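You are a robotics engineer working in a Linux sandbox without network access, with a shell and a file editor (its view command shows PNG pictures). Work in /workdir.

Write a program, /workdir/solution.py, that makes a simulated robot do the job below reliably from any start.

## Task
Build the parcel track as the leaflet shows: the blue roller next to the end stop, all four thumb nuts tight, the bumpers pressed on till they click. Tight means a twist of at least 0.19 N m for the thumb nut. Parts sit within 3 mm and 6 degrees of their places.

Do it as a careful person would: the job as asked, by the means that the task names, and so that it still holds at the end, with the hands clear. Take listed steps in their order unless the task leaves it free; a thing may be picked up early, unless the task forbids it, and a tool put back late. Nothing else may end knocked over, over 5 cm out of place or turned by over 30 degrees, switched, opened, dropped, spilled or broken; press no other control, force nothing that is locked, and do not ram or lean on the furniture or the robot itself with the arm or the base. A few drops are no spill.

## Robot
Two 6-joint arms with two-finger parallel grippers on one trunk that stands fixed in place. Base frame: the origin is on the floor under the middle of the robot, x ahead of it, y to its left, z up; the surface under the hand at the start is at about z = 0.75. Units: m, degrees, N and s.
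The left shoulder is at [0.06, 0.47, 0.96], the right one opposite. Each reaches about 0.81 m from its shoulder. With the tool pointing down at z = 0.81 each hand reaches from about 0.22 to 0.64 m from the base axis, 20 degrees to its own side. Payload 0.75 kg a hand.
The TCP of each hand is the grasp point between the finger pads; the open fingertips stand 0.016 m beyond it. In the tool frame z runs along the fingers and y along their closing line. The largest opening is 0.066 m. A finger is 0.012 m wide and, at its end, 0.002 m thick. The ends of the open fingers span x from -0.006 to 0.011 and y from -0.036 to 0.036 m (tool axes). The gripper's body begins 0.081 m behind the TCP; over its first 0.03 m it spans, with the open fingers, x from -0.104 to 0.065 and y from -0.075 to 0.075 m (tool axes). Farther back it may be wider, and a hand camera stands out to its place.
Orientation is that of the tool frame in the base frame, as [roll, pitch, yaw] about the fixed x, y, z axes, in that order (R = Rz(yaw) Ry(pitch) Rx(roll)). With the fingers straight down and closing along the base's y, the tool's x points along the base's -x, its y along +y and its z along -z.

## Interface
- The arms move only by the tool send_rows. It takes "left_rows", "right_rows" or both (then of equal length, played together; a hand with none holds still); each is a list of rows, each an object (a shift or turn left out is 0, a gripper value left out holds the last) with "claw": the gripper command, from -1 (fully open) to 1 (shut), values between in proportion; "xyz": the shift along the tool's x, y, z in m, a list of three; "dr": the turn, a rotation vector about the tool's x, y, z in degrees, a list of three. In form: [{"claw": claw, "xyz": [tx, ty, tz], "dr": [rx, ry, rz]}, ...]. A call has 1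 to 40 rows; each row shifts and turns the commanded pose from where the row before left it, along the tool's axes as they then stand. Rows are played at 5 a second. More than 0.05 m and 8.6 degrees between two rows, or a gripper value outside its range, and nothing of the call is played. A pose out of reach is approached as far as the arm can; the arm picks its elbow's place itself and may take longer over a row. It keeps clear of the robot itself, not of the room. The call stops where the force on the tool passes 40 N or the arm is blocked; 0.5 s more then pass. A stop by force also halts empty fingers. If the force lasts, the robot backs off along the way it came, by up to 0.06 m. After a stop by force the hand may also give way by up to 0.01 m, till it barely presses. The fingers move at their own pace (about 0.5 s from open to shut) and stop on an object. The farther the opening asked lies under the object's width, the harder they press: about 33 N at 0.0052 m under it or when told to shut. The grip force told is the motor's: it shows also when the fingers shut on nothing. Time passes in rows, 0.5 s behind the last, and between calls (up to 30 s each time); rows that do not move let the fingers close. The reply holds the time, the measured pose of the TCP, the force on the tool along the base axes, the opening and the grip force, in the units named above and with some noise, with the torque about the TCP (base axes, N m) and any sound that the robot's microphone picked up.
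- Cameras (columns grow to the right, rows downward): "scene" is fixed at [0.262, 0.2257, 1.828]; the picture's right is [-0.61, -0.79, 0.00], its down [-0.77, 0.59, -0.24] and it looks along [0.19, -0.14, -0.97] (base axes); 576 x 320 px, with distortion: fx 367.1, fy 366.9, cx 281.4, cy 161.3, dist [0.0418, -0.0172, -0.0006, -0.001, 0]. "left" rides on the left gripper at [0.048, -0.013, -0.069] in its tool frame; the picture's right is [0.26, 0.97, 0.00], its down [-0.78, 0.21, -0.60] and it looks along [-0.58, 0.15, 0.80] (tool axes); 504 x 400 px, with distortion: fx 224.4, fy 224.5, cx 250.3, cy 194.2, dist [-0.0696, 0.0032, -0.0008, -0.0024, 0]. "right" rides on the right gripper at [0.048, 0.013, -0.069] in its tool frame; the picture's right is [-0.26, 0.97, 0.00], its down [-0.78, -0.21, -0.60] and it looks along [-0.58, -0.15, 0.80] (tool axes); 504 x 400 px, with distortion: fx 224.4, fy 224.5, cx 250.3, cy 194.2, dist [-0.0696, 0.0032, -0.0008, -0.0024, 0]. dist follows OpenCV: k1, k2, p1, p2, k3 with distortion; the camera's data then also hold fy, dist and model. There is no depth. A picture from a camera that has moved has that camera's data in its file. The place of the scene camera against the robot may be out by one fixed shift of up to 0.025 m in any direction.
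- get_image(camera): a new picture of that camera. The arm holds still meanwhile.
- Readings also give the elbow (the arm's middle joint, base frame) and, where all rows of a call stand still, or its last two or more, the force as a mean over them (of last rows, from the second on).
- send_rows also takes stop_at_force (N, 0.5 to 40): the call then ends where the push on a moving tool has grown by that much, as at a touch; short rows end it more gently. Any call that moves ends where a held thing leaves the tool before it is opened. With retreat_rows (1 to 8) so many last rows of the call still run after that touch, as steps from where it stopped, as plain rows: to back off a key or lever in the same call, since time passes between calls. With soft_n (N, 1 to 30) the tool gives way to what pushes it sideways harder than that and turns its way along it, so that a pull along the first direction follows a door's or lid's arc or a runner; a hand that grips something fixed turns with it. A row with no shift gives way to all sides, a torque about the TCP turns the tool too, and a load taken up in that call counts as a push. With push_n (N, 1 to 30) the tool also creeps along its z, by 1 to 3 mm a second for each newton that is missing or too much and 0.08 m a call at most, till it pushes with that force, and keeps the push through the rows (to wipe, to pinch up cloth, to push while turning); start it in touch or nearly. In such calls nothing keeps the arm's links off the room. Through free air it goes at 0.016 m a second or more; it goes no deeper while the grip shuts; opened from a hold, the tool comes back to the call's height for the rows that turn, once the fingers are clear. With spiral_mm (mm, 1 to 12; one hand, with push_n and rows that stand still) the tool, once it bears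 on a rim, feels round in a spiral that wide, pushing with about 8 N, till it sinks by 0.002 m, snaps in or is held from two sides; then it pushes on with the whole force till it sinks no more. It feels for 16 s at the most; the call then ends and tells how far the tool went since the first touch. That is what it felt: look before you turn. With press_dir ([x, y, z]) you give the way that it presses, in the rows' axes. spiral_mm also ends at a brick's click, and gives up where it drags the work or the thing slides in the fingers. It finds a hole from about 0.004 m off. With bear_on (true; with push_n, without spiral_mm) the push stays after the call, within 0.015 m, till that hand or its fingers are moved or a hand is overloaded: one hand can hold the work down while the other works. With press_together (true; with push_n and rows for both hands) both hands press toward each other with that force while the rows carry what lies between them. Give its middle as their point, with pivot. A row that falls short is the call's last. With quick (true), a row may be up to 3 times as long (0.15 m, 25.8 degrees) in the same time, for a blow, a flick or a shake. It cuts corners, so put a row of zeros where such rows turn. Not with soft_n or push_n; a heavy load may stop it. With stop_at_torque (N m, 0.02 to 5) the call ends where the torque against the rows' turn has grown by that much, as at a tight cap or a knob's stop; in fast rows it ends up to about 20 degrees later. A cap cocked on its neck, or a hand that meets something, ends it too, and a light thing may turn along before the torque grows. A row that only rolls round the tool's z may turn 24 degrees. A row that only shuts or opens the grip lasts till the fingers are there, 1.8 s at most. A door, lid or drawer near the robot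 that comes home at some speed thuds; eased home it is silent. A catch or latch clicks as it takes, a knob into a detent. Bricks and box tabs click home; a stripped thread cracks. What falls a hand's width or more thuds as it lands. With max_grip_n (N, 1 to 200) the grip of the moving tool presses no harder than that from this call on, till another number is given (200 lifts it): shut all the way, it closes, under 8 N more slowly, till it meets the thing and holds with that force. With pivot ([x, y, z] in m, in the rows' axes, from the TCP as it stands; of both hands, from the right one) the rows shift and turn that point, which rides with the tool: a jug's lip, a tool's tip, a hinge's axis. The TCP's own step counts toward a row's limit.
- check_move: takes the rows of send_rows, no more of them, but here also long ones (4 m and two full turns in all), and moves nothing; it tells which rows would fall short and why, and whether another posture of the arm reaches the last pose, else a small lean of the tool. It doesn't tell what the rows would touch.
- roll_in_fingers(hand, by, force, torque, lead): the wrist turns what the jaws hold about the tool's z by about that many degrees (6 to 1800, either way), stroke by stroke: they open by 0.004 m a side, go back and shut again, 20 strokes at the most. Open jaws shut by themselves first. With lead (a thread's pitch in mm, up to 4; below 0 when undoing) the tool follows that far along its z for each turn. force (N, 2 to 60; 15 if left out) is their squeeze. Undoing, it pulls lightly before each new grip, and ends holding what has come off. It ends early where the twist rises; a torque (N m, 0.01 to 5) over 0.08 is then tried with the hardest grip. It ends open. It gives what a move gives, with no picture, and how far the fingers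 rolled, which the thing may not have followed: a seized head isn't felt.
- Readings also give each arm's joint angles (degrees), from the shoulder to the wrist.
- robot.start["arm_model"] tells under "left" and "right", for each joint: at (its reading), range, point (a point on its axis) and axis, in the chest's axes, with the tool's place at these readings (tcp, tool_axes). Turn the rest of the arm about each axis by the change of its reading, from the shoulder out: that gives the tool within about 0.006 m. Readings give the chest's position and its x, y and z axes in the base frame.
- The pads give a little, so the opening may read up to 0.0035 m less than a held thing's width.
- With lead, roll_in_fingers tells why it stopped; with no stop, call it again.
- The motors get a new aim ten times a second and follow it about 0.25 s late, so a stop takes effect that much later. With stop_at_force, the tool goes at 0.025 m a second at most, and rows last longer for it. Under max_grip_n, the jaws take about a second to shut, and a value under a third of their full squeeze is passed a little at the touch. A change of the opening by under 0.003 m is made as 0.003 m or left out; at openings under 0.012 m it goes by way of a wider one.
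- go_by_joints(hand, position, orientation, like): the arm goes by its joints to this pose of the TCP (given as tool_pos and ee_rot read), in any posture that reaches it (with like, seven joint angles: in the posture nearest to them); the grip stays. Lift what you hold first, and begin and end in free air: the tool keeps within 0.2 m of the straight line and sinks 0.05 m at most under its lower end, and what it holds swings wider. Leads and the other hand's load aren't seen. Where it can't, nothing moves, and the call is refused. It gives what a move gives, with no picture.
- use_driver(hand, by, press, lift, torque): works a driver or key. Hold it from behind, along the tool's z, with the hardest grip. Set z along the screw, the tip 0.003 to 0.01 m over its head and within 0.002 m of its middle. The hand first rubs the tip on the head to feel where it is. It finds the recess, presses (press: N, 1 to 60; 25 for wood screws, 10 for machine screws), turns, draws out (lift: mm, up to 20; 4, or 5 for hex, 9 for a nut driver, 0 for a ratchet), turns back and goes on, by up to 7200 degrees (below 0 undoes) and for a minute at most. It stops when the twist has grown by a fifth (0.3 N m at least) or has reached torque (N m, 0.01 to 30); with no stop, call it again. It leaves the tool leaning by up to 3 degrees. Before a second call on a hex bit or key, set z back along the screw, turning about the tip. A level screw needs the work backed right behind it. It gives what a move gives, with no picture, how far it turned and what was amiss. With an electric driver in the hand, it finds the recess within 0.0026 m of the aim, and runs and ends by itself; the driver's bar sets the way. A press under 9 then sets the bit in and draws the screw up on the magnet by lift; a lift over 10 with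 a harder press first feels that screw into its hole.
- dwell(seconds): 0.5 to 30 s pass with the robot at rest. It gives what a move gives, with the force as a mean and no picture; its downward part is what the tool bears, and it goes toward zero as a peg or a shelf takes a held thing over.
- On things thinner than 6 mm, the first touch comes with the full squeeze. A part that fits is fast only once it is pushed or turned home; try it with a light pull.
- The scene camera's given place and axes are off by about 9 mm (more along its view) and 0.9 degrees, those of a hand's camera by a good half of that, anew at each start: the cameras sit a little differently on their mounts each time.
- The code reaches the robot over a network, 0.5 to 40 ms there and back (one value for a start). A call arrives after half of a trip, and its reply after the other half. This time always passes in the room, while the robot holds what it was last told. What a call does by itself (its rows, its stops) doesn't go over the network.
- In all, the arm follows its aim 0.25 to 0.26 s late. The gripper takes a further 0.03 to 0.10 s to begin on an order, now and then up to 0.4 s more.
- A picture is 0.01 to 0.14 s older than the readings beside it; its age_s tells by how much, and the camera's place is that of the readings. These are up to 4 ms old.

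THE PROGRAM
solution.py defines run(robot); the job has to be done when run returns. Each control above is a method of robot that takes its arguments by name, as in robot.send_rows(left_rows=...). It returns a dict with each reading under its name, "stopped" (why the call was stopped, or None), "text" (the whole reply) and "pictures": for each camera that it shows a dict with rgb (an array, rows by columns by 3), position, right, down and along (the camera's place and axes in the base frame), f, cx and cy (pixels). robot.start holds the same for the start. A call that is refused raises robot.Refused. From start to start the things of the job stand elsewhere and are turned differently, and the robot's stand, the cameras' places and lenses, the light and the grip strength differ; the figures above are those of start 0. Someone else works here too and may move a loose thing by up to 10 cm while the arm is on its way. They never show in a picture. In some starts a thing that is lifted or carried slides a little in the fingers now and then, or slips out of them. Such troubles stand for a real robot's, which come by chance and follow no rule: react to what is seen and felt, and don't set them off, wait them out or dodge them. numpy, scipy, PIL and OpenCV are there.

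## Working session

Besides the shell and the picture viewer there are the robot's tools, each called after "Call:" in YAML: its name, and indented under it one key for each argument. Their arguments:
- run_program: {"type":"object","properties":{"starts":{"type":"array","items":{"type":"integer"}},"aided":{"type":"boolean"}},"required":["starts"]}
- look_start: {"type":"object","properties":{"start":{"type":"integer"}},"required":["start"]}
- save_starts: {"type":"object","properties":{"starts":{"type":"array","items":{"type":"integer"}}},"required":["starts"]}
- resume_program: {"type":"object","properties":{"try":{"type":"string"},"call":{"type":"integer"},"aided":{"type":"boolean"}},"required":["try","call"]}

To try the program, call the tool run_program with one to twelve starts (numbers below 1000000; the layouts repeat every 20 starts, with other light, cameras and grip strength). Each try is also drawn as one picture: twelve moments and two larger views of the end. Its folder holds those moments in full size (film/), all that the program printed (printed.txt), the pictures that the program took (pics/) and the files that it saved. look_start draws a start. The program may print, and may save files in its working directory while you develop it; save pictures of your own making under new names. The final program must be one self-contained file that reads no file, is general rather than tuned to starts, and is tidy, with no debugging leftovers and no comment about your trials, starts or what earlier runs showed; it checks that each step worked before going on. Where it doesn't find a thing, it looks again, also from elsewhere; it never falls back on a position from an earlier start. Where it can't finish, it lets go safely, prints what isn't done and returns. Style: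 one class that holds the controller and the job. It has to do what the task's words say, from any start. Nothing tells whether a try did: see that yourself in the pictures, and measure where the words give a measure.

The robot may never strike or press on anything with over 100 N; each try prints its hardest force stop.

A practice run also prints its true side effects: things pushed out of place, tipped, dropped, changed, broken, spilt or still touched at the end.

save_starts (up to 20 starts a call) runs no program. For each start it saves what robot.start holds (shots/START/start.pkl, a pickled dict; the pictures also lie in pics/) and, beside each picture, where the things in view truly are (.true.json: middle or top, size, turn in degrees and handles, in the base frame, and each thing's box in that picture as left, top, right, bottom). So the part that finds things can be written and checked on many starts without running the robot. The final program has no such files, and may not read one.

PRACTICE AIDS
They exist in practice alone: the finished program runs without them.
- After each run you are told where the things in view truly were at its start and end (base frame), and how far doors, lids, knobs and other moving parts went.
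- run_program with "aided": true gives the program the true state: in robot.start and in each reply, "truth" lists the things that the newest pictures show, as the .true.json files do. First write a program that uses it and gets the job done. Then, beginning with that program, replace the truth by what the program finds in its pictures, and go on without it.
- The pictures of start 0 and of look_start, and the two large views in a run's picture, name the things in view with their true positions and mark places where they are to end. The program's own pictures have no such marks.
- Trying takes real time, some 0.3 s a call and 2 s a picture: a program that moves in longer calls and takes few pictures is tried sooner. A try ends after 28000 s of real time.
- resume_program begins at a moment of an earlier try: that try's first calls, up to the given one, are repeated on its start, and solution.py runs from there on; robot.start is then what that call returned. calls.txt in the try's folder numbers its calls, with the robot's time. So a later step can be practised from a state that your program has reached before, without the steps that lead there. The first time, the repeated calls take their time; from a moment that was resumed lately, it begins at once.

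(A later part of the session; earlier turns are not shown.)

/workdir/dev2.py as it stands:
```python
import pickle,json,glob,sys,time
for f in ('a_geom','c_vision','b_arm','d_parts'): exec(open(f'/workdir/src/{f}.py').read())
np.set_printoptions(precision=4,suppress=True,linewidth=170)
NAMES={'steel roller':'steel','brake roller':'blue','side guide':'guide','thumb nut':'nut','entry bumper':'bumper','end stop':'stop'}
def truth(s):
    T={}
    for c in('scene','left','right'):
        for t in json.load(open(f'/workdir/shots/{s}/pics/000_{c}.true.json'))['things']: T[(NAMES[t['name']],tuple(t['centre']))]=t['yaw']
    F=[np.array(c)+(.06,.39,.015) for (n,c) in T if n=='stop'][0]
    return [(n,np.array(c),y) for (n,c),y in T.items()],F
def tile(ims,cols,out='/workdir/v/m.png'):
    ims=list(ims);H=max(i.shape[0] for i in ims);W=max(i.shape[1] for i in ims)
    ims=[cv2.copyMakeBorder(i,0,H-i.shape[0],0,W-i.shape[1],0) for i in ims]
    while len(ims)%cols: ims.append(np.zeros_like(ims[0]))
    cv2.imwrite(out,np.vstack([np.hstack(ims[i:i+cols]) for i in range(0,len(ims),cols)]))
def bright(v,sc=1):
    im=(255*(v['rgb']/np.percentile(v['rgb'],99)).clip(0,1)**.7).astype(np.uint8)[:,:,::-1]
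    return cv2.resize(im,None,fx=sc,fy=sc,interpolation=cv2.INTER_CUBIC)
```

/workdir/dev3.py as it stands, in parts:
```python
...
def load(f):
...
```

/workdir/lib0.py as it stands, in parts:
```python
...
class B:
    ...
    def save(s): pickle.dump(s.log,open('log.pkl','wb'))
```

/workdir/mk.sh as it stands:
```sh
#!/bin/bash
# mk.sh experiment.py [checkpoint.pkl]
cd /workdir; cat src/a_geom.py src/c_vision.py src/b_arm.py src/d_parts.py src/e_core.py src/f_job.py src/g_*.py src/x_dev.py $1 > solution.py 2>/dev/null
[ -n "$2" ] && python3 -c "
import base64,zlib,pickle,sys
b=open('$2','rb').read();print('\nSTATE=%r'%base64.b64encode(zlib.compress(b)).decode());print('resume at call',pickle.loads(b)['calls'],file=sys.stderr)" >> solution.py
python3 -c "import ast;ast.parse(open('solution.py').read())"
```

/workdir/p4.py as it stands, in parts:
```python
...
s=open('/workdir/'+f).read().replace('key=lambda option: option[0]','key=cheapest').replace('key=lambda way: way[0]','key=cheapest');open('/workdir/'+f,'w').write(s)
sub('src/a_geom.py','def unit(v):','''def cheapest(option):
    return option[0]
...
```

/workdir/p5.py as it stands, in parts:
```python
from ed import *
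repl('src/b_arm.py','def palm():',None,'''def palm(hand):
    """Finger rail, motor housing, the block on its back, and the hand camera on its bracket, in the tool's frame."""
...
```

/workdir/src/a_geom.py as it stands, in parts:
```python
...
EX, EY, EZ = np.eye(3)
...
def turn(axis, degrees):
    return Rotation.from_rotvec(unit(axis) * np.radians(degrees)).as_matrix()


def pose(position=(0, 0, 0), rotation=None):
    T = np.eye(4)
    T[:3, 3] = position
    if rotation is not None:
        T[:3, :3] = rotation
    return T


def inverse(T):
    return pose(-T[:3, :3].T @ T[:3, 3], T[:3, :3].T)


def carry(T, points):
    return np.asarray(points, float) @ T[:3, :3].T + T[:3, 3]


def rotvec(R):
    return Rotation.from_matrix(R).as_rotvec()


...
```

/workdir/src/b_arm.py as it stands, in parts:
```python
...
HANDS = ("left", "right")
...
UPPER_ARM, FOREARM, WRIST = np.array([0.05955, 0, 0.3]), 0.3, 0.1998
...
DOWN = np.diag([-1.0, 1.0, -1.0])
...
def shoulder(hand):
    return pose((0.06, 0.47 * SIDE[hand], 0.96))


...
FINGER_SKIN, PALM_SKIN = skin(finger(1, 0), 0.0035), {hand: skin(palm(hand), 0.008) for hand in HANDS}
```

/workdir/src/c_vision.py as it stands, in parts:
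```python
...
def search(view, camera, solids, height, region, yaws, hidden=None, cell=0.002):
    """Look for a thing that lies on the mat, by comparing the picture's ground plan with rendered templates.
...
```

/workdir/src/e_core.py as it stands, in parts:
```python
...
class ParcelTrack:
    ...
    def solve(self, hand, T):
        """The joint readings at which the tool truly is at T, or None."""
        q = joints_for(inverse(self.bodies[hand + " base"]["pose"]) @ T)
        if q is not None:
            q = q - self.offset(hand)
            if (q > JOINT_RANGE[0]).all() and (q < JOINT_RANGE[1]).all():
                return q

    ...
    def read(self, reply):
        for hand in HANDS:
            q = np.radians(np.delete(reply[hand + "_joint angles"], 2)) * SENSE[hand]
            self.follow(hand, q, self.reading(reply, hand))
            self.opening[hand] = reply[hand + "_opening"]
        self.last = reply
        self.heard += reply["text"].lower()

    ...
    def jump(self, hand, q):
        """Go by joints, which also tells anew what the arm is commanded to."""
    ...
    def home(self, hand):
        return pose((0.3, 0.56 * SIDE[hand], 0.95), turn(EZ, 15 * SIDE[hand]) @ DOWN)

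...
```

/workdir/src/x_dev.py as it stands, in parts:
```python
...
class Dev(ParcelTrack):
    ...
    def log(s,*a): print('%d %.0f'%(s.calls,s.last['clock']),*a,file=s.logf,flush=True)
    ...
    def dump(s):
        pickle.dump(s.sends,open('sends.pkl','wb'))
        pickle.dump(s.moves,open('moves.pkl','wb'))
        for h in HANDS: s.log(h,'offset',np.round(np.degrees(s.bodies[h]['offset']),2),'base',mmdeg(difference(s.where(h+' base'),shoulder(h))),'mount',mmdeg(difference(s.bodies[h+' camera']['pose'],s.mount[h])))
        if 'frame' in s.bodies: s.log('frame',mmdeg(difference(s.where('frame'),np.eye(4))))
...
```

```bash
cd /workdir && cat src/g_nuts.py src/g_zflow.py src/x_dev.py e12.py
```

```text
    # ------------------------------------------------------------ nuts and bumpers

    def take(self, hand, name, G):
        """Pick up a small part with grasp G. Where it lies badly for that, move it to a better spot first."""
        kind = self.bodies[name]["kind"]
        cost, U = self.stance(hand, kind, self.lying(name), G, self.relief([name]))
        if cost > 5:
            plans = {mover: self.plan(mover, name, [self.lying(name)]) for mover in HANDS}
            mover = min(HANDS, key=lambda h: plans[h][0])
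            if plans[mover][1] is None:
                raise RuntimeError(f"neither hand can get at {name}")
            self.park(other(mover))
            self.pick(mover, name, *plans[mover][1:])
            self.set_down(mover, name, (hand, G))
            cost, U = self.stance(hand, kind, self.lying(name), G, self.relief([name]))
        if U is None:
            raise RuntimeError(f"the {hand} hand cannot get at {name}")
        self.park(other(hand))
        self.pick(hand, name, G, U)

    def arc(self, hand, centre, G, relief):
        """The best clockwise stroke that grasp G can make about an upright axis: its cost and two headings."""
        headings, best = np.arange(0, -360, -2.5), (np.inf, 0, 0)
        costs = [min(1e6, self.effort(hand, pose(centre, turn(EZ, a)) @ G, relief, self.room("nut"))) for a in headings]
        sums = np.cumsum(np.r_[0, costs, costs])
        for steps in range(5, 61):
            means = (sums[steps + 1:] - sums[:-steps - 1])[:len(headings)] / (steps + 1)
            first = headings[means.argmin()]
            if means.min() < 1e3:
                best = min(best, (60 / steps + means.min() / 4, first, first - 2.5 * steps))
        return best

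    def spanner(self, name, seat):
        """The hand and the grasp that turn a nut on its stud best."""
        centre, relief = carry(self.where("frame"), seat[:3, 3]), self.relief([name])
        cost, hand, G = min(((cost / 3 + self.arc(hand, centre, G, relief)[0], hand, G)
                             for hand in HANDS for cost, G in self.grasps("nut")), key=cheapest)
        if not np.isfinite(cost):
            raise RuntimeError(f"neither hand can turn {name} on its stud")
        return hand, G

    def swing(self, hand, centre, G, first, last, free=True):
        """Take the tool round an upright axis from one heading to another."""
        path = [self.solve(hand, pose(centre, turn(EZ, heading)) @ G)
                for heading in np.linspace(first, last, int(abs(last - first) / 7) + 2)[1:]]
        path = [q for q in path if q is not None]
        if not path:
            raise RuntimeError(f"the {hand} arm cannot make the stroke")
        self.drive(hand, path, free)

    def twist(self, hand):
        """The clockwise twist about the upright that the hand exerts, from the load on its last joint."""
        along = self.reading(self.last, hand)[:3, 2]
        return along @ self.last[hand + "_torque"] / along[2]

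    def start_nut(self, hand, name, seat):
        """Set a held nut on its stud and turn it till a light pull shows that the thread has taken."""
        body = self.bodies[name]
        centre = carry(self.where("frame"), seat[:3, 3])
        cost, first, last = self.arc(hand, centre + THREAD * EZ, inverse(body["pose"]), self.relief())
        if not np.isfinite(cost):
            raise RuntimeError(f"{name} sits badly in the fingers")
        last = max(last, first - 45)
        over = self.line_up(hand, name, seat, NUT_ENTRY, pose(centre, turn(EZ, first)))
        for attempt in range(12):
            G = inverse(body["pose"])
            axis = (over(THREAD, beside(attempt)) @ body["pose"])[:3, 3]
            self.settle(hand, over(NUT_ENTRY + 0.004, beside(attempt)))
            self.glide(hand, over(THREAD - 0.003, beside(attempt)), 0.003, free=False)
            self.swing(hand, axis - 0.003 * EZ, G, first, last, free=False)
            low = self.where(name)[2, 3]
            self.glide(hand, raised(self.where(hand), 0.005), 0.003, free=False)
            if self.where(name)[2, 3] < low + 0.002 and self.holds(hand, name):
                self.relax(hand)
                self.jaws(hand, self.room("nut"))
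                self.held[hand] = None
                self.put(name, "frame", self.where("frame") @ raised(seat, THREAD), (0.3, 0.3, 0.5), 0.3)
                body.update(seat=seat, turned=first - last)
                return last
            self.glide(hand, raised(self.where(hand), 0.007), 0.004)
            self.swing(hand, axis + (NUT_ENTRY + 0.005 - THREAD) * EZ, G, last, first)
            self.watch(hand, name, touched=True)
        raise RuntimeError(f"{name} does not take on its stud")

    def screw(self, hand, name, G, heading):
        """Turn a started nut down stroke by stroke, till the twist has grown by more than is asked for.

        Over the last turns a stroke is made in short steps, whose twists are held against those of a stroke on
        the free thread. On a tight nut the fingers jump its corners, which keeps the thread from stripping."""
        body, free, tight = self.bodies[name], None, 0
        seat = body["seat"]
        _, first, last = self.arc(hand, carry(self.where("frame"), seat[:3, 3]), G, self.relief([name]))
        heading += 360 * round((first - heading) / 360)
        for stroke in itertools.count():
            height = max(0, THREAD - PITCH * body["turned"] / 360)
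            body["pose"] = raised(seat, height)
            if body["turned"] > 1.6 * 360 * THREAD / PITCH or tight >= 2:
                break
            self.swing(hand, self.where(name)[:3, 3], G, heading, first)
            if stroke % (1 + int(200 / (first - last))) == 0:
                self.jostle()
                self.look(hand)
            centre, heading = self.where(name)[:3, 3], last
            self.settle(hand, pose(centre, turn(EZ, first)) @ G, 0.0015, 2)
            self.jaws(hand, 0)
            if not self.holds(hand, name):
                raise RuntimeError(f"{name} is not between the fingers")
            twists, count = [], int((first - last) / 8) + 1 if height < 1.5 * PITCH else 1
            for a, b in itertools.pairwise(np.linspace(first, last, count + 1)):
                self.swing(hand, centre, G, a, b, free=False)
                twists.append(self.twist(hand))
                body["turned"] += a - b
                tight += free is not None and twists[-1] - free[len(twists) - 1] > TIGHT
                if tight >= 2:
                    break
            if free is None and count > 1:
                free = twists
            self.jaws(hand, self.room("nut"))
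        self.glide(hand, raised(self.where(hand), 0.03), 0.006)
        if tight < 2:
            raise RuntimeError(f"{name} does not get tight")

    def fit_nut(self, name, seat):
        hand, G = self.spanner(name, seat)
        self.take(hand, name, G)
        self.screw(hand, name, G, self.start_nut(hand, name, seat))

    def fit_bumper(self, name, seat):
        goal = self.where("frame") @ seat
        plans = {hand: self.plan(hand, name, [goal]) for hand in HANDS}
        hand = min(HANDS, key=lambda h: plans[h][0])
        if plans[hand][1] is None:
            raise RuntimeError(f"neither hand can bring {name} to its peg")
        self.take(hand, name, plans[hand][1])
        self.heard = ""
        self.thread(hand, name, seat, PEG_TOP, 0.004)
        for newtons in (8, 14, 20, 26, 32):
            if "click" not in self.heard:
                self.press(hand, newtons)
        if "click" not in self.heard:
            raise RuntimeError(f"{name} does not click")
        self.release(hand, name, "frame", self.where("frame") @ seat)
        self.confirm(hand, name, seat)

    # ------------------------------------------------------------ the job

    def fit_long(self, name, seat):
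        """Put a roller, the end stop or a guide into its seat; a guide slides down its studs by itself."""
        kind = self.bodies[name]["kind"]
        entry = dict(stop=STOP_DEPTH, guide=STUD_TOP).get(kind, 0.012)
        drop = 0 if kind != "guide" else 0.014 if seat[0, 3] > 0 else 0.004
        hand = self.fetch(name, self.where("frame") @ raised(seat, drop))
        over = self.thread(hand, name, raised(seat, drop), entry - drop, 0.005)
        self.glide(hand, over(-0.001), 0.003, free=False)
        self.release(hand, name, "frame", self.where("frame") @ seat)
        self.confirm(hand, name, seat)

    def steps(self):
        """The kinds of parts with their seats, in the leaflet's order."""
        slots = [pose((0, y, -0.008)) for y in SLOT_Y]
        roller = self.parts("steel", "blue")[0]
        near = sum(self.plan("left", roller, [self.where("frame") @ slot])[0] < 3.5 for slot in slots[:6])
        return ([("steel", slot) for slot in slots[:near][::-1] + slots[near:6]]
                + [("blue", slots[6]), ("stop", pose((0, STOP_Y, 0.031 - STOP_DEPTH)))]
                + [("guide", pose((x, 0, 0.007), turn(EZ, 90))) for x in (RAIL_X, -RAIL_X)]
                + [("nut", pose((x, y, 0.023))) for y in (-STUD_Y, STUD_Y) for x in (RAIL_X, -RAIL_X)]
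                + [("bumper", pose((x, PEG_Y, 0.011))) for x in (RAIL_X, -RAIL_X)])

    def loose(self, *kinds):
        return [name for name in self.parts(*kinds) if self.bodies[name]["seat"] is None]

    def fit(self, kind, seat, attempt):
        """One try at filling a seat."""
        if not self.loose(kind):
            self.survey(kind)
        middle = carry(self.where("frame"), (RAIL_X if kind == "guide" else -0.15, 0, 0))
        names = sorted(self.loose(kind), key=lambda name: np.linalg.norm(self.where(name)[:3, 3] - middle))
        name = names[attempt // 2 % len(names)]
        dict(nut=self.fit_nut, bumper=self.fit_bumper).get(kind, self.fit_long)(name, seat)
        self.jostle()

    def accomplish(self, kind, seat):
        for attempt in range(6):
            try:
                return self.fit(kind, seat, attempt)
            except RuntimeError as trouble:
                reason = trouble
            self.let_go()
            self.survey()
        raise reason

    def let_go(self):
        """Put down what the hands hold and take them out of the way."""
        for hand in sorted(HANDS, key=lambda h: self.held[h] is None):
            name = self.held[hand]
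            self.relax(hand)
            if name and self.holds(hand, name):
                self.glide(hand, raised(self.where(hand), 0.035), 0.006)
                self.set_down(hand, name)
            else:
                if name:
                    self.held[hand], self.bodies[name]["lost"] = None, True
                self.jaws(hand, self.opening[hand] + 0.01)
                if self.where(hand)[2, 3] < RAIL_TOP + 0.08:
                    self.glide(hand, raised(self.where(hand), 0.035), 0.006)
            self.park(hand)

    def survey(self, kind=None):
        """Find the loose parts anew; for one kind, look with the hand cameras too where none of it shows."""
        for hand in HANDS:
            self.park(hand)
        for name in self.loose():
            self.bodies[name]["lost"] = True
        view = self.picture("scene")
        self.measure(view, "frame", doubt=SHOVE)
        self.spot(view)
        for x, y in itertools.product((-0.18, 0), (-0.33, 0.33, -0.11, 0.11)):
            if kind is None or self.loose(kind):
                return
            hand, target = HANDS[y < 0], carry(self.where("frame"), (x, y, MAT_TOP - RAIL_TOP))
            self.park(other(hand))
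            self.face(hand, target, 0.24)
            self.spot(self.picture(hand), [kind], np.add.outer(target[:2], (-0.13, 0.13)))
        if not self.loose(kind):
            raise RuntimeError(f"no {kind} is to be found")

    def build(self):
        self.prepare()
        for kind, seat in self.steps():
            self.accomplish(kind, seat)
        for hand in HANDS:
            self.park(hand)
import pickle,time
np.set_printoptions(precision=4,suppress=True,linewidth=170)
NAMES={'steel roller':'steel','brake roller':'blue','side guide':'guide','thumb nut':'nut','entry bumper':'bumper','end stop':'stop'}
STD='clock,tool_pos,ee_rot,contact_force,torque,opening,gripper_force,joint angles,elbow,chest position,chest axes,truth,mean force,right joints allow a turn about the tool\'s z of,left joints allow a turn about the tool\'s z of,'.split(',')
def mmdeg(d): return '[%s|%s]'%(' '.join('%.1f'%(x*1e3) for x in d[:3]),' '.join('%.1f'%np.degrees(x) for x in d[3:]))
class Dev(ParcelTrack):
    def __init__(s,robot,state=None):
        s.n=0;s.truth=[];s.moves=[];s.sends=[];s.logf=open('log.txt','w');s.calls=0
        class R:
            start=robot.start
            def __getattr__(_,k):
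                def f(**kw):
                    r=getattr(robot,k)(**kw);s.calls+=1;s.truth=r.get('truth',s.truth)
                    if k=='get_image': s.raw=r['pictures'][kw['camera']]
                    else:
                        ex=[l for l in r['text'].split('\n') if l.split(':')[0].replace('left_','').replace('right_','') not in STD]
                        if ex or r['stopped']: s.log('  TEXT',k,ex,r['stopped'])
                    return r
                return f
        if state: s.__dict__.update(state);s.robot=R();s.moves=[];s.sends=[]
        else: super().__init__(R())
    def checkpoint(s,tag):
        d={k:v for k,v in s.__dict__.items() if k not in('robot','logf','moves','sends','raw')};d['last']={k:v for k,v in s.last.items() if k!='pictures'}
        pickle.dump(d,open('ck_%s.pkl'%tag,'wb'));s.log('CHECKPOINT',tag)
    def believe(s,hand,aim):
        if hand in s.aim: s.log('  BELIEVE',hand,np.round(np.degrees(aim-s.aim[hand]),1))
        super().believe(hand,aim)
    def log(s,*a): print('%d %.0f'%(s.calls,s.last['clock']),*a,file=s.logf,flush=True)
    def picture(s,eye):
        v=super().picture(eye);s.n+=1;v['n']=s.n
        im=(255*(v['rgb']/np.percentile(v['rgb'],99)).clip(0,1)**.7).astype(np.uint8)[:,:,::-1]
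        v['im']=cv2.resize(im,None,fx=2,fy=2,interpolation=cv2.INTER_CUBIC);s.flush(v)
        pickle.dump(dict(raw=s.raw,eye=eye,truth=s.truth,state={k:getattr(s,k) for k in('q','opening','held','mount','aim')},cov=s.cov.astype(np.float32),bodies={k:{a:b for a,b in d.items() if a!='solids'} for k,d in s.bodies.items()}),open('v%03d.pkl'%s.n,'wb'))
        return v
    def flush(s,v): cv2.imwrite('v%03d.jpg'%v['n'],v['im'] if v['name'][0]=='s' else v['im'][::-1,::-1])
    def err(s,name):
        k=s.bodies[name].get('kind');p=s.where(name)[:3,3]
        c=[np.array(t['centre']) for t in s.truth if NAMES.get(t['name'])==k]
        return np.round((p-min(c,key=lambda c:np.linalg.norm(c-p)))*1e3,1) if c else ''
    def tru(s,name):
        k=s.bodies[name].get('kind');p=s.where(name)[:3,3];c=[t for t in s.truth if NAMES.get(t['name'])==k]
        return {a:b for a,b in min(c,key=lambda t:np.linalg.norm(np.array(t['centre'])-p)).items() if a not in('box','name','size')} if c else None
    def measure(s,v,name,*a,**k):
        t=time.process_time();r=super().measure(v,name,*a,**k);f=v['fit']
        s.log('  v%03d'%v['n'],v['name'][0],name,'ok' if r else 'NO','%.2f'%f['share'],f['count'],mmdeg(f['twist']),'far %.1f'%f.get('far',0),'SHIFTED' if f['shifted'] else '',s.err(name) if 'kind' in s.bodies[name] else '','%.1fs'%(time.process_time()-t))
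        for p,g in zip(f.get('pixels',[]),f.get('good',[])): cv2.circle(v['im'],tuple(np.round(((p+.5)*2-.5)*16).astype(int)),18,((0,255,0) if name=='frame' else (255,255,0)) if g else (0,0,255),-1,cv2.LINE_AA,4)
        s.flush(v);return r
    def drive(s,hand,path,free=True,claw=None,again=True):
        q0=s.q[hand];way=s.lead(hand,path)[1];super().drive(hand,path,free,claw,again)
        s.moves.append((hand,q0,path[-1],s.aim[hand],s.q[hand],way,len(path),free,s.held[hand],s.last[hand+'_contact_force']))
        s.log('    drive',hand[0],len(path),mmdeg(difference(s.where(hand),s.tool_at(hand,path[-1]))),np.round(np.degrees(s.q[hand]-path[-1]),2),way.astype(int),'F',s.last[hand+'_contact_force'])
    def send(s,hand,aims,claws=None,**k):
        q0=s.q[hand];a0=s.aim[hand];super().send(hand,aims,claws,**k)
        s.sends.append(dict(hand=hand,q0=q0,a0=a0,aims=aims,q=s.q[hand],F=s.last[hand+'_contact_force'],T=s.last[hand+'_torque'],t=s.last['clock'],call=s.calls,held=s.held[hand],op=s.opening[hand]))
    def fit(s,kind,seat,attempt):
        if not attempt: s.k=getattr(s,'k',0)+1
        s.log('STEP',s.k,kind,seat[:3,3],attempt)
        try: super().fit(kind,seat,attempt)
        except RuntimeError as e:
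            import traceback;s.log('FAIL',s.k,kind,e,[f.name for f in traceback.extract_tb(e.__traceback__) if f.name not in('f','fit')]);s.fails=getattr(s,'fails',0)+1
            if s.fails>6: raise SystemError('too many')
            raise
        s.checkpoint('%02d'%s.k)
    def twist(s,hand):
        r=super().twist(hand);n=[n for n in s.parts('nut') if 'turned' in s.bodies[n] and np.linalg.norm(s.where(n)[:3,3]-s.where(hand)[:3,3])<.04]
        s.log('    tw %.2f'%r,'turned %.0f'%s.bodies[n[0]]['turned'] if n else '',s.last[hand+'_torque'],s.last[hand+'_contact_force'],s.opening[hand]);return r
    def look(s,eye,*names):
        r=super().look(eye,*names)
        if not names:
            for n in s.parts('nut'):
                if np.linalg.norm(s.where(n)[:3,3]-s.where(eye)[:3,3])<.04: s.log('    NUT',s.tru(n),s.bodies[n].get('turned'))
        return r
    def dump(s):
        pickle.dump(s.sends,open('sends.pkl','wb'))
        pickle.dump(s.moves,open('moves.pkl','wb'))
        for h in HANDS: s.log(h,'offset',np.round(np.degrees(s.bodies[h]['offset']),2),'base',mmdeg(difference(s.where(h+' base'),shoulder(h))),'mount',mmdeg(difference(s.bodies[h+' camera']['pose'],s.mount[h])))
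        if 'frame' in s.bodies: s.log('frame',mmdeg(difference(s.where('frame'),np.eye(4))))
def traced(n):
    def f(s,*a,**k):
        s.log('>',n,*[x for x in a if isinstance(x,(str,float,int))]);r=getattr(ParcelTrack,n)(s,*a,**k)
        if n=='plan' and r[1] is not None: s.log('  plan %.1f'%r[0],'grasp',np.round(r[1][:3,3]*1e3),'tool z',np.round((r[2]@r[1])[:3,2],2),'q',np.round(np.degrees(s.solve(a[0],r[2]@r[1]))))
        if n in('jaws','press','relax'): s.log('    op',s.opening[a[0]],s.last[a[0]+'_gripper_force'],'F',s.last[a[0]+'_contact_force'],s.last[a[0]+'_torque'],'at',np.round(s.where(a[0])[:3,3],4))
        if n in('height_over','misfit'): s.log('    '+n+' %.1f'%(r*1e3))
        if n=='spanner': s.log('  spanner',r[0],'lean %.1f'%np.degrees(np.arccos(-r[1][2,2])),r[1][:3,3],s.arc(r[0],carry(s.where('frame'),a[1][:3,3]),r[1],s.relief([a[0]])))
        if n.startswith('fit_'): s.log('DONE',a[0],s.tru(a[0]))
        return r
    setattr(Dev,n,f)
for n in 'fetch grip find_fingers find_frame learn_arm spot plan pick insert thread line_up release jaws press relax park height_over travel hand_over fit_long fit_nut fit_bumper screw start_nut take spanner arc_ misfit confirm face survey let_go set_down'.split():
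    if hasattr(ParcelTrack,n): traced(n)
def run(robot):
    import base64,zlib
    s=Dev(robot,pickle.loads(zlib.decompress(base64.b64decode(STATE))) if 'STATE' in globals() else None)
    try: experiment(s)
    except Exception:
        import traceback;print(traceback.format_exc().splitlines()[-1]);s.log(traceback.format_exc())
    s.dump()
def experiment(s):
    if 'frame' not in s.bodies: s.prepare();s.todo=s.steps();s.checkpoint('00')
    for kind,seat in s.todo[getattr(s,'k',0):]: s.accomplish(kind,seat)
    for h in HANDS: s.park(h)
    s.picture('scene');print('all done')
```

```bash
cd /workdir && cat fake.py sm.py ed.py
```

```text
# offline smoke test: kinematic robot, start pictures
import pickle,os,sys
exec(open('/workdir/solution.py').read())
from dev2 import truth
class Fake:
    Refused=Exception
    def __init__(s,n):
        s.start=pickle.load(open(f'/workdir/shots/{n}/start.pkl','rb'));s.d=dict(s.start);s.T={h:ParcelTrack.reading(s.start,h) for h in HANDS};s.t=0
    def rep(s):
        for h in HANDS:
            a=joints_for(inverse(shoulder(h))@s.T[h]);q=a+friction_band(a).mean(0);T=shoulder(h)@chain(q)[0]
            s.d[h+'_tool_pos']=T[:3,3];s.d[h+'_ee_rot']=Rotation.from_matrix(T[:3,:3]).as_euler('xyz',degrees=True);s.d[h+'_joint angles']=np.insert(np.degrees(q)*SENSE[h],2,0)
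        s.d['clock']=s.t;return dict(s.d)
    def go_by_joints(s,hand,position,orientation,like): s.T[hand]=pose(position,Rotation.from_euler('xyz',orientation,degrees=True).as_matrix());return s.rep()
    def send_rows(s,**k):
        for h in HANDS:
            for r in k.get(h+'_rows',[]):
                assert np.linalg.norm(r['xyz'])<.05 and np.linalg.norm(r['dr'])<8.6
                s.T[h]=s.T[h]@pose(r['xyz'],Rotation.from_rotvec(r['dr'],degrees=True).as_matrix());s.d[h+'_opening']=.033*(1-r['claw']);s.t+=.2
        s.t+=.5;return s.rep()
    def get_image(s,camera): return s.start
def setup(n,F=None):
    os.makedirs('/tmp/fk',exist_ok=True);os.chdir('/tmp/fk');s=Dev(Fake(n));th,F0=truth(n);F=F0 if F is None else np.r_[F,RAIL_TOP]
    for h in HANDS: s.jump(h,s.solve(h,s.home(h)))
    s.add('frame',None,pose(F),spread(1,.1),solids=frame_solids())
    for k,c,y in th: s.enter(k,pose(c+F-F0,turn(EZ,y+(0 if k=='guide' else 90))))
    return s
def stub(s):
    s.look=lambda *a:True;s.holds=lambda *a:True;s.prepare=lambda:None;s.height_over=lambda *a:0;s.picture=lambda e:None;s.checkpoint=lambda t:0
    g=s.glide
    def glide(h,T,*a,**k):
        if abs(T[2,3]-s.where(h)[2,3]-.005)>1e-9: g(h,T,*a,**k)
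    s.glide=glide
    def press(*a): s.heard+='click'
    s.press=press;s.confirm=lambda h,n,seat:s.bodies[n].update(seat=seat)
    s.twist=lambda h:.4*any(s.bodies[n].get('turned',0)>2170 and np.linalg.norm(s.where(n)[:3,3]-s.where(h)[:3,3])<.04 for n in s.parts('nut'))
if __name__=='__main__':
  for n in sys.argv[1:]:
    s=setup(int(n));stub(s);s.logf=open('/tmp/fk/log%s.txt'%n,'w');s.survey=s.let_go=lambda *a:1/0
    t=time.time()
    try: s.todo=s.steps();experiment(s)
    except Exception as e:
        import traceback;print(traceback.format_exc()[-900:] if not isinstance(e,ZeroDivisionError) else 'failed step %d'%s.k)
    print(n,'cpu %.0f'%(time.time()-t),'sim %.0f'%s.last['clock'],s.calls,flush=True)
#!/usr/bin/env python3
# compact summary of runs: sm.py 019 [start...]
import sys,glob,re
for d in sorted(glob.glob('/workdir/runs/%s_start*'%sys.argv[1])):
    st=d.split('start')[-1]
    if sys.argv[2:] and st not in sys.argv[2:]: continue
    L=open(d+'/log.txt').read().split('\n');out=[];cnt={};last=0
    for l in L:
        w=l.split()
        if len(w)<3: continue
        if w[2]=='DONE': out.append('%s%s@%s'%(w[3][:2],w[4],w[0]))
        elif w[2]=='FAIL': out.append('\n   FAIL@%s %s\n   '%(w[0],' '.join(w[3:])[:150].replace("'","")))
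        elif w[2]=='TEXT':
            t=re.sub(r"'stops so far: \d+',? ?",'',l.split('TEXT',1)[1]);t=re.sub(r'[-\d.]+','#',t)
            if '[]' in t and 'None' in t: continue
            t=re.sub(r'.*\(row #: (.*?);.*',r'\1',t)[:90];cnt.setdefault(t,[]).append(w[0])
        elif 'SHIFTED' in l: cnt.setdefault('shifted',[]).append(w[0]+w[4][:2])
        elif w[2]=='BELIEVE': cnt.setdefault('believe',[]).append(w[0])
    print('==',st,' '.join(out))
    for k,v in cnt.items():
        if k=='believe': v=[x for x in v if int(x)>3]
        if v: print('    *',k.strip(),len(v),' '.join(v[:8]))
def sub(f,a,b):
    f='/workdir/'+f;s=open(f).read();assert s.count(a)==1,(f,a,s.count(a));open(f,'w').write(s.replace(a,b))
def repl(f,start,end,new):
    f='/workdir/'+f;s=open(f).read();assert s.count(start)==1,(start,s.count(start));i=s.index(start);j=s.index(end,i+1) if end else len(s);open(f,'w').write(s[:i]+new+s[j:])
```

```bash
cd /workdir && cat > e13.py <<'EOF'
def experiment(s):
    rng=np.random.default_rng(1);out=[]
    for h in HANDS: s.jump(h,s.solve(h,s.home(h)))
    h='left'
    s.jump(h,s.solve(h,pose((0.36,0.3,0.9),DOWN)))
    while len(out)<700:
        p=rng.uniform((0.17,-0.05,0.77),(0.36,0.56,0.9));a=rng.uniform(0,6.28)
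        R=turn((np.cos(a),np.sin(a),0),rng.uniform(0,50))@turn(EZ,rng.uniform(-130,130))@DOWN
        T=pose(p,R);q=s.solve(h,T)
        if q is None or q[4]<0.2: continue
        step=inverse(s.command[h])@inverse(shoulder(h))@T
        try: r=s.robot.check_move(left_rows=[dict(xyz=step[:3,3].tolist(),dr=np.degrees(rotvec(step[:3,:3])).tolist())])['text']
        except Exception as e: r='EXC '+str(e)
        out.append((T,q,r))
    pickle.dump(out,open('map.pkl','wb'))
EOF
./mk.sh e13.py
```

```text
(no output)
```

Call:
run_program:
  starts: [0]
  aided: true

```text
start 0: the program ran to its end; ended at 34 s after 703 calls; force stops 0; side effects: none; picture: runs/020_start0/film.png
truly, at the start (base frame, m): steel roller middle [0.549, 0.395, 0.771], turned 0.0 degrees; steel roller middle [0.345, 0.395, 0.771], turned 0.0 degrees; steel roller middle [0.6, 0.395, 0.771], turned 0.0 degrees; steel roller middle [0.396, 0.395, 0.771], turned 0.0 degrees; steel roller middle [0.651, 0.395, 0.771], turned 0.0 degrees; steel roller middle [0.498, 0.395, 0.771], turned 0.0 degrees; brake roller middle [0.447, 0.395, 0.771], turned 0.0 degrees; end stop middle [0.5, -0.33, 0.789], turned -90.0 degrees; side guide middle [0.422, 0.05, 0.765], turned -90.0 degrees; side guide middle [0.318, 0.04, 0.765], turned -93.0 degrees; entry bumper middle [0.621, -0.211, 0.769], turned -15.0 degrees; thumb nut middle [0.53, -0.2, 0.767], turned -90.0 degrees; thumb nut middle [0.53, -0.262, 0.767], turned -90.0 degrees; entry bumper middle [0.615, -0.262, 0.769], turned -90.0 degrees; thumb nut middle [0.455, -0.2, 0.767], turned -90.0 degrees; thumb nut middle [0.435, -0.286, 0.767], turned 40.0 degrees
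truly, at the end (base frame, m): steel roller middle [0.549, 0.395, 0.771], turned 0.0 degrees; steel roller middle [0.345, 0.395, 0.771], turned 0.0 degrees; steel roller middle [0.6, 0.395, 0.771], turned 0.0 degrees; steel roller middle [0.396, 0.395, 0.771], turned 0.0 degrees; steel roller middle [0.651, 0.395, 0.771], turned 0.0 degrees; steel roller middle [0.498, 0.395, 0.771], turned 0.0 degrees; brake roller middle [0.447, 0.395, 0.771], turned 0.0 degrees; end stop middle [0.5, -0.33, 0.789], turned -90.0 degrees; side guide middle [0.422, 0.05, 0.765], turned -90.0 degrees; side guide middle [0.318, 0.04, 0.765], turned -93.0 degrees; entry bumper middle [0.621, -0.211, 0.769], turned -15.0 degrees; thumb nut middle [0.53, -0.2, 0.767], turned -90.0 degrees; thumb nut middle [0.53, -0.262, 0.767], turned -90.0 degrees; entry bumper middle [0.615, -0.262, 0.769], turned -90.0 degrees; thumb nut middle [0.455, -0.2, 0.767], turned -90.0 degrees; thumb nut middle [0.435, -0.286, 0.767], turned 40.0 degrees
```

```bash
cd /workdir && python3 - <<'EOF'
import pickle,re,collections,numpy as np
o=pickle.load(open('runs/020_start0/map.pkl','rb'))
c=collections.Counter(re.sub(r'[-\d.]+','#',r)[:260] for T,q,r in o)
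for k,v in c.most_common(12): print(v,k.replace('\n',' | '))
EOF
```

```text
565 every row is in reach
69 left hand would fall short: row # (row #: the arm would meet the robot's body; short by # m and # degrees; no clear posture reaches the last pose from here)
42 left hand would fall short: row # (row #: the arm would meet the robot's body; short by # m and # degrees; no clear posture reaches the last pose from here; it does with the tool turned by [#, #, #] degrees about the base axes)
11 left hand would fall short: row # (row #: joint # at its end (# is at the shoulder); short by # m and # degrees; another posture of the arm reaches the last pose)
6 left hand would fall short: row # (row #: joint # at its end (# is at the shoulder); short by # m and # degrees; no clear posture reaches the last pose from here; it does with the tool turned by [#, #, #] degrees about the base axes)
5 left hand would fall short: row # (row #: joint # at its end (# is at the shoulder); short by # m and # degrees; no clear posture reaches the last pose from here)
1 left hand would fall short: row # (row #: the arm can't take that pose from this posture; short by # m and # degrees; another posture of the arm reaches the last pose)
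1 left hand would fall short: row # (row #: the arm would meet the robot's body; short by # m and # degrees; another posture of the arm reaches the last pose)
```

```bash
cd /workdir && cat > t44.py <<'EOF'
import pickle,re,collections,numpy as np
exec(''.join(open('src/'+f).read() for f in ('a_geom.py','c_vision.py','b_arm.py')))
np.set_printoptions(precision=3,suppress=True,linewidth=170)
o=pickle.load(open('runs/020_start0/map.pkl','rb'))
rows=[]
for T,q,r in o:
    bad="robot's body" in r; 
    if not bad and 'every' not in r: continue
    m=re.search(r'short by ([\d.]+) m',r)
    P=carry(T,np.vstack([PALM_SKIN['left'],ParcelTrack_f]) ) if False else carry(T,PALM_SKIN['left'])
    w=T[:3,3]-WRIST*T[:3,2]
    rows.append((bad,float(m.group(1)) if m else 0,*np.degrees(q),*T[:3,3],*w,P[:,0].min(),np.linalg.norm(P[:,:2]-(0.06,0.47),axis=1).min(),np.linalg.norm(w-(0.06,.47,.96))))
A=np.array(rows);np.save('map.npy',A)
import cv2
def plot(i,j,ri,rj):
    im=np.full((500,500,3),255,np.uint8)
    for a in A:
        p=(int((a[i]-ri[0])/(ri[1]-ri[0])*500),500-int((a[j]-rj[0])/(rj[1]-rj[0])*500))
        cv2.circle(im,p,3,(0,0,255) if a[0] else (0,160,0),-1)
    cv2.putText(im,'%d %s / %d %s'%(i,ri,j,rj),(5,15),0,.5,(0,0,0));cv2.rectangle(im,(0,0),(499,499),(0,0,0));return im
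cv2.imwrite('v/map.png',np.vstack([np.hstack([plot(8,9,(.1,.4),(-.1,.6)),plot(11,12,(0,.5),(-.2,.7)),plot(2,4,(-100,60),(60,165))]),np.hstack([plot(14,9,(0,.4),(-.1,.6)),plot(15,16,(0,.5),(0,.6)),plot(14,15,(0,.4),(0,.5))])]))
EOF
python3 t44.py
```

```text
(no output)
```

View /workdir/v/map.png

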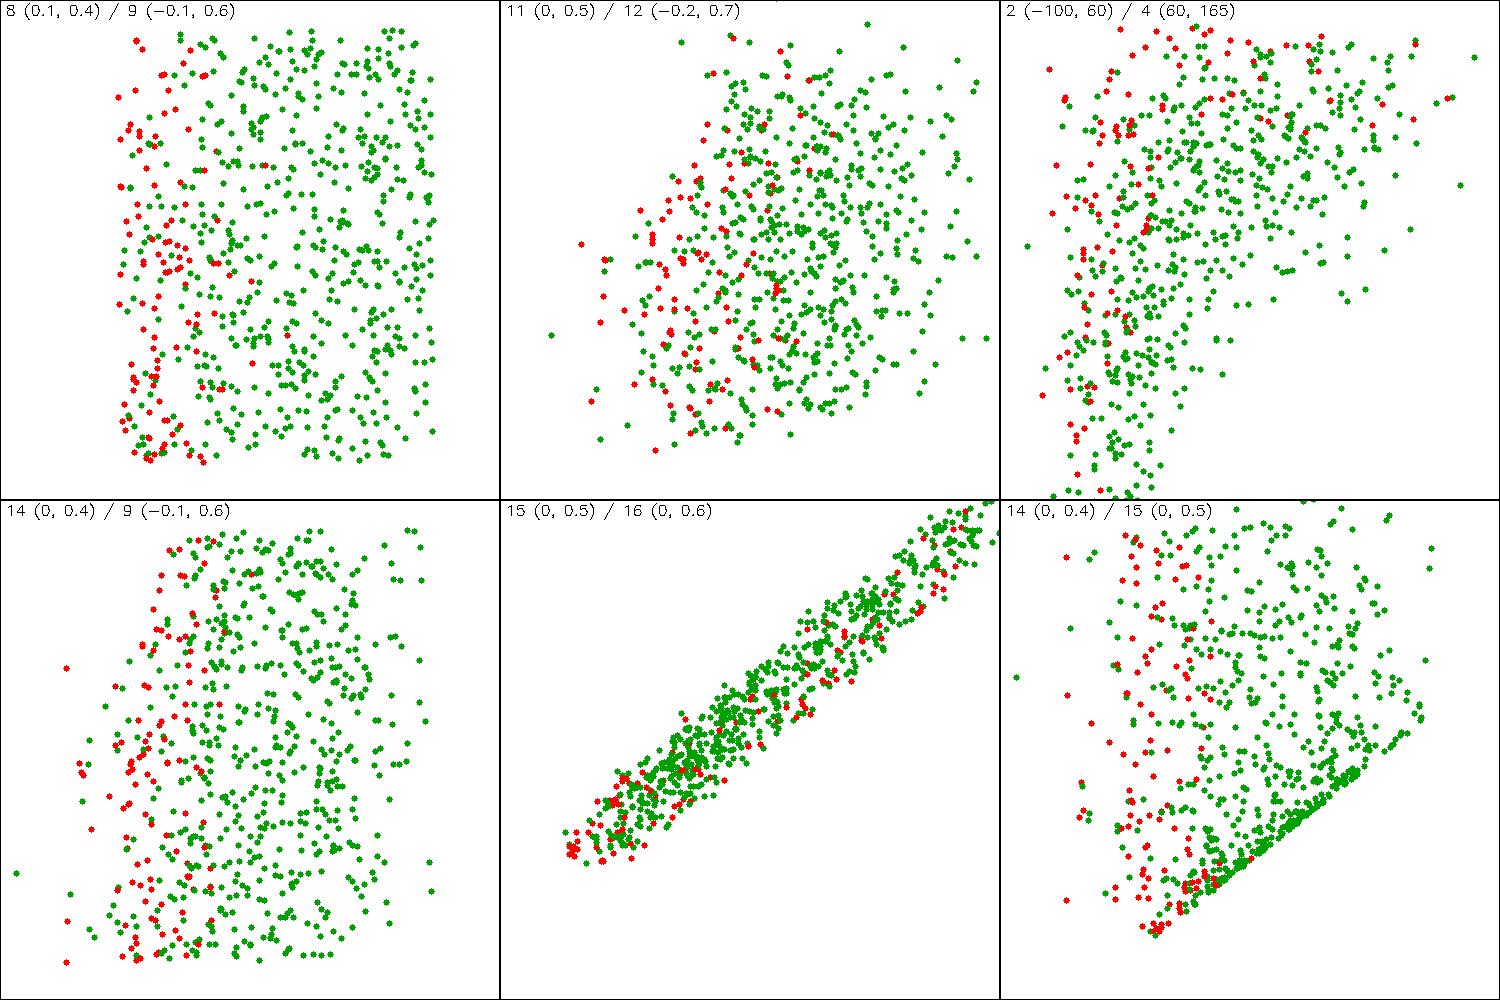

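```bash
cd /workdir && cat > t45.py <<'EOF'
import pickle,re,collections,numpy as np
exec(''.join(open('src/'+f).read() for f in ('a_geom.py','c_vision.py','b_arm.py')))
np.set_printoptions(precision=3,suppress=True,linewidth=170)
o=[(T,q,r) for T,q,r in pickle.load(open('runs/020_start0/map.pkl','rb')) if "robot's body" in r or 'every' in r]
bad=np.array(["robot's body" in r for T,q,r in o])
one=FINGER_SKIN+(0,.033,0);C=np.vstack([PALM_SKIN['left'],one[::5],one[::5]*(1,-1,1)])
Ps=[carry(T,C) for T,q,r in o]
res=[]
for z0 in np.arange(.7,.95,.02):
  for z1 in np.arange(.86,1.06,.01):
    if z1<=z0: continue
    x=np.array([P[(P[:,2]>z0)&(P[:,2]<z1),0].min(initial=1) for P in Ps])
    for X in np.arange(.1,.22,.005): res.append((((x<X)!=bad).sum(),z0,z1,X,(bad&(x>=X)).sum()))
for r in sorted(res)[:8]: print(np.array(r))
_,z0,z1,X,_=sorted(res)[0]
x=np.array([P[(P[:,2]>z0)&(P[:,2]<z1),0].min(initial=1) for P in Ps])
print(np.sort(x[bad])[-20:]);print(np.sort(x[~bad])[:20])
for i in np.argsort(-x*bad)[:8]: print(x[i],o[i][0][:3,3],np.degrees(o[i][1]).round(),re.search(r'short by [^;]*',o[i][2]).group(0))
x2=np.array([P[:,0].min() for P in Ps]);print(np.sort(x2[bad])[-20:])
EOF
python3 t45.py
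```

```text
[32.     0.7    0.86   0.165 15.   ]
[32.     0.72   0.86   0.165 15.   ]
[32.     0.74   0.86   0.165 15.   ]
[32.     0.76   0.86   0.165 15.   ]
[32.     0.78   0.86   0.165 15.   ]
[32.     0.8    0.86   0.165 15.   ]
[32.     0.82   0.86   0.165 15.   ]
[33.     0.84   0.86   0.165 16.   ]
[0.162 0.162 0.162 0.164 0.164 0.166 0.166 0.167 0.167 0.168 0.169 0.17  0.17  0.172 0.173 0.173 0.177 0.179 1.    1.   ]
[0.14  0.142 0.143 0.145 0.146 0.153 0.154 0.156 0.157 0.158 0.159 0.161 0.163 0.163 0.164 0.165 0.165 0.165 0.165 0.166]
1.0 [0.205 0.448 0.877] [ -8. -30. 156.  -0.  54.  98.] short by 0.006 m and 3.0 degrees
1.0 [0.184 0.417 0.894] [-14.  -6. 140.  -6.  81. -38.] short by 0.005 m and 1.0 degrees
0.17863390169673127 [0.172 0.406 0.869] [-33.  -7. 145.   2.  71. -71.] short by 0.026 m and 6.0 degrees
0.17710308402355301 [0.199 0.497 0.801] [ -2.  20. 137.  10.  66. -29.] short by 0.006 m and 1.0 degrees
0.17340834591673532 [0.221 0.059 0.801] [ -60.   32.   99.  -25.   52. -118.] short by 0.004 m and 1.0 degrees
0.17289708106777218 [0.213 0.421 0.862] [ -26.  -26.  157.    9.   47. -126.] short by 0.008 m and 4.0 degrees
0.1715873291032429 [0.223 0.362 0.801] [-17.   4. 149. -26.  40. -67.] short by 0.003 m and 1.0 degrees
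0.1701203458878261 [0.208 0.345 0.805] [-35.   7. 141.  -6.  49.  95.] short by 0.013 m and 9.0 degrees
[0.15  0.151 0.152 0.152 0.153 0.154 0.154 0.155 0.156 0.157 0.158 0.161 0.162 0.162 0.163 0.164 0.164 0.164 0.168 0.177]
```

```bash
cd /workdir && cat >> t45.py <<'EOF'
print('signed distance fits')
res=[]
for z1 in np.arange(.76,.9,.005):
  for X in np.arange(.1,.19,.005):
    d=np.array([np.hypot(np.maximum(P[:,0]-X,0),np.maximum(P[:,2]-z1,0)).min() for P in Ps])
    for m in np.arange(0.001,.06,.003): res.append((((d<m)!=bad).sum(),z1,X,m,(bad&(d>=m)).sum()))
for r in sorted(res)[:12]: print(np.array(r))
from dev2 import truth
for n in (7,12,10,4,6,8):
    th,F=truth(n);print(n,F[:2],[(k,np.round(c[:2],3).tolist(),round(y)) for k,c,y in th if c[0]<.31])
EOF
python3 t45.py | sed -n '/signed/,$p'
```

```text
signed distance fits
[12.     0.835  0.175  0.004  6.   ]
[13.     0.81   0.155  0.028  7.   ]
[13.     0.82   0.16   0.019  9.   ]
[13.     0.825  0.16   0.016  9.   ]
[13.     0.825  0.165  0.013 10.   ]
[13.     0.83   0.165  0.013  5.   ]
[13.     0.835  0.17   0.004 10.   ]
[14.     0.815  0.155  0.025  9.   ]
[14.     0.815  0.16   0.022  7.   ]
[14.     0.82   0.155  0.025  5.   ]
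[14.     0.825  0.15   0.025  7.   ]
[14.     0.825  0.16   0.019  5.   ]
7 [ 0.46 -0.04] [('steel', [0.245, 0.295], 0), ('steel', [0.296, 0.295], 0), ('guide', [0.234, -0.07], -83)]
12 [ 0.46 -0.04] [('steel', [0.245, 0.295], 0), ('steel', [0.296, 0.295], 0), ('guide', [0.236, -0.093], -84), ('nut', [0.269, -0.405], 175)]
10 [0.46 0.06] [('steel', [0.245, 0.395], 0), ('steel', [0.296, 0.395], 0), ('guide', [0.247, 0.03], -88), ('nut', [0.272, -0.288], 25)]
4 [0.51 0.01] [('steel', [0.295, 0.345], 0)]
6 [0.51 0.06] [('steel', [0.295, 0.395], 0)]
8 [ 0.51 -0.04] [('steel', [0.295, 0.295], 0)]
```

```bash
cd /workdir && grep -E "DONE nut|spanner (left|right)|NUT" runs/019_start20/log.txt | grep -v NUT | cut -c1-260; python3 - <<'EOF'
import re
rows=[]
for l in open('/workdir/runs/019_start20/log.txt'):
    m=re.search(r'tw (\S+) turned (\d+) \[(.*?)\] \[(.*?)\] (\S+)',l)
    if m: rows.append((int(m.group(2)),float(m.group(3).split(',')[2]),float(m.group(5))))
    elif 'DONE nut' in l:
        print(' '.join('%d:%.2f/%.1f'%(a,b,c*1e3) for a,b,c in rows if 1900<a<2330));print('fast',' '.join('%.2f'%b for a,b,c in rows if a<1620));rows=[]
EOF
grep NUT runs/019_start20/log.txt | sed -n '8,12p' | cut -c1-250
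```

```text
294 522   spanner right lean 45.0 [-0.0046  0.      0.0113] (np.float64(2.7071233895415117), np.float64(-290.0), np.float64(-357.5))
520 944 DONE nut 1 {'centre': [0.637, -0.055, 0.827], 'yaw': 3.0, 'tilt': 0, 'foot_top_z': [0.818, 0.836]}
520 944   spanner right lean 10.0 [0.0009 0.     0.0123] (np.float64(1.2161616447885506), np.float64(-235.0), np.float64(-385.0))
665 1248 DONE nut 3 {'centre': [0.485, -0.054, 0.827], 'yaw': 14.0, 'tilt': 0, 'foot_top_z': [0.818, 0.836]}
665 1248   spanner left lean 35.0 [-0.0031  0.      0.0122] (np.float64(1.4513265723147182), np.float64(-330.0), np.float64(-445.0))
796 1469   spanner left lean 35.0 [-0.0031  0.      0.0122] (np.float64(1.4436168862053578), np.float64(-330.0), np.float64(-445.0))
1026 1883 DONE nut 4 {'centre': [0.635, 0.176, 0.827], 'yaw': 11.0, 'tilt': 0, 'foot_top_z': [0.818, 0.836]}
1026 1883   spanner left lean 0.0 [0.0025 0.     0.012 ] (np.float64(1.0630933261308513), np.float64(-327.5), np.float64(-477.5))
1185 2215 DONE nut 2 {'centre': [0.483, 0.176, 0.827], 'yaw': 172.0, 'tilt': 0, 'foot_top_z': [0.818, 0.836]}
1905:0.04/24.7 1912:0.15/24.7 1920:0.13/24.7 1928:0.14/24.7 1935:-0.08/24.7 1942:0.14/24.7 1950:0.13/24.7 1958:0.06/24.7 1965:-0.07/24.7 1972:0.07/24.7 1980:0.12/24.7 1988:0.16/24.7 1995:0.13/24.7 2002:0.15/24.5 2010:0.11/24.5 2018:0.02/24.5 2025:0.00/24.5 2032:0.01/24.5 2040:0.10/24.5 2048:0.10/24.2 2055:0.12/24.2 2062:0.12/24.5 2070:0.13/24.5 2078:0.14/24.5 2085:0.08/24.5 2092:-0.03/24.5 2100:-0.02/24.5 2108:0.11/24.5 2115:0.20/24.5 2122:0.22/24.5 2130:0.26/24.2 2138:0.26/24.2 2145:0.30/24.2 2152:0.33/24.2
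fast 0.11 0.17 0.09 0.16 0.15 0.10 0.16 0.14 0.13 0.16 0.14 0.12 0.14 0.06 0.14 0.15 0.16 0.14 0.11 0.13 0.13 0.12 0.14 0.15
1908:0.03/24.2 1916:-0.02/24.2 1924:0.02/24.2 1932:0.04/24.2 1940:0.03/24.2 1948:0.06/24.2 1956:0.06/24.2 1963:0.02/24.2 1971:0.05/24.2 1979:0.06/24.2 1987:0.07/24.2 1995:0.05/24.2 2003:0.10/24.2 2011:0.07/24.2 2019:0.08/24.2 2027:0.04/24.2 2034:0.04/24.2 2042:0.05/24.2 2050:0.00/24.2 2058:0.01/24.2 2066:0.04/24.2 2074:0.03/24.2 2082:0.02/24.2 2090:0.05/24.2 2098:0.02/24.2 2106:0.05/24.2 2113:0.06/24.2 2121:0.02/24.2 2129:0.09/24.2 2137:0.09/24.2 2145:0.02/24.2 2153:0.15/24.2 2161:0.23/24.2 2169:0.24/24.2 2177:0.38/24.2
fast 0.10 0.04 0.06 0.04 0.07 0.03 0.07 0.06 0.05 0.08 0.03
1908:0.07/24.7 1916:0.07/24.7 1923:0.07/24.7 1931:0.03/24.7 1939:0.05/24.7 1946:0.06/24.7 1954:0.10/24.7 1962:0.11/24.7 1969:0.12/24.7 1977:0.11/24.7 1985:0.13/24.7 1992:0.14/24.7 2000:0.11/24.5 2008:0.11/24.5 2015:0.06/24.5 2023:0.11/24.5 2031:0.08/24.5 2038:0.07/24.5 2046:0.04/24.5 2054:0.02/24.5 2061:0.04/24.5 2069:0.07/24.5 2077:0.07/24.5 2084:0.11/24.5 2092:0.10/24.5 2100:0.11/24.5 2107:0.21/24.5 2115:0.16/24.2 2123:0.13/24.2 2130:0.14/24.2 2138:0.13/24.2 2146:0.19/24.2 2153:0.23/24.2 2161:0.24/24.2 2169:0.32/24.2 2176:0.42/24.5
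fast 0.12 0.06 0.12 0.14 0.16 0.17 0.15 0.09 0.12 0.14 0.14 0.15 0.15 0.14
1908:0.03/24.2 1916:0.00/24.2 1924:0.05/24.2 1932:0.03/24.2 1940:0.08/24.2 1948:0.05/24.2 1956:0.00/24.2 1963:0.04/24.2 1971:0.04/24.2 1979:0.03/24.2 1987:0.06/24.2 1995:0.07/24.2 2003:0.03/24.2 2011:0.04/24.2 2019:0.09/24.2 2027:-0.01/24.2 2034:0.02/24.2 2042:0.07/24.2 2050:0.00/24.2 2058:0.04/24.2 2066:0.03/24.2 2074:0.00/24.2 2082:0.02/24.2 2090:0.05/24.2 2098:0.06/24.2 2106:0.03/24.2 2113:0.05/24.2 2121:0.05/24.2 2129:0.02/24.2 2137:0.08/24.2 2145:0.17/24.2 2153:0.20/24.2 2161:0.34/24.2 2169:0.46/24.2
fast 0.06 0.07 0.05 0.06 0.06 0.03 0.04 0.04 0.03 0.05 0.08
413 774     NUT {'centre': [0.636, -0.055, 0.829], 'yaw': -23.0, 'tilt': 0, 'foot_top_z': [0.82, 0.838]} 1462.5
426 803     NUT {'centre': [0.636, -0.055, 0.828], 'yaw': 132.0, 'tilt': 0, 'foot_top_z': [0.819, 0.837]} 1665.0
463 858     NUT {'centre': [0.637, -0.055, 0.828], 'yaw': -75.0, 'tilt': 0, 'foot_top_z': [0.819, 0.837]} 1867.5
502 916     NUT {'centre': [0.637, -0.055, 0.827], 'yaw': 80.0, 'tilt': 0, 'foot_top_z': [0.818, 0.836]} 2070.0
539 978     NUT {'centre': [0.485, -0.054, 0.833], 'yaw': -18.0, 'tilt': 0, 'foot_top_z': [0.824, 0.842]} 45.0
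```

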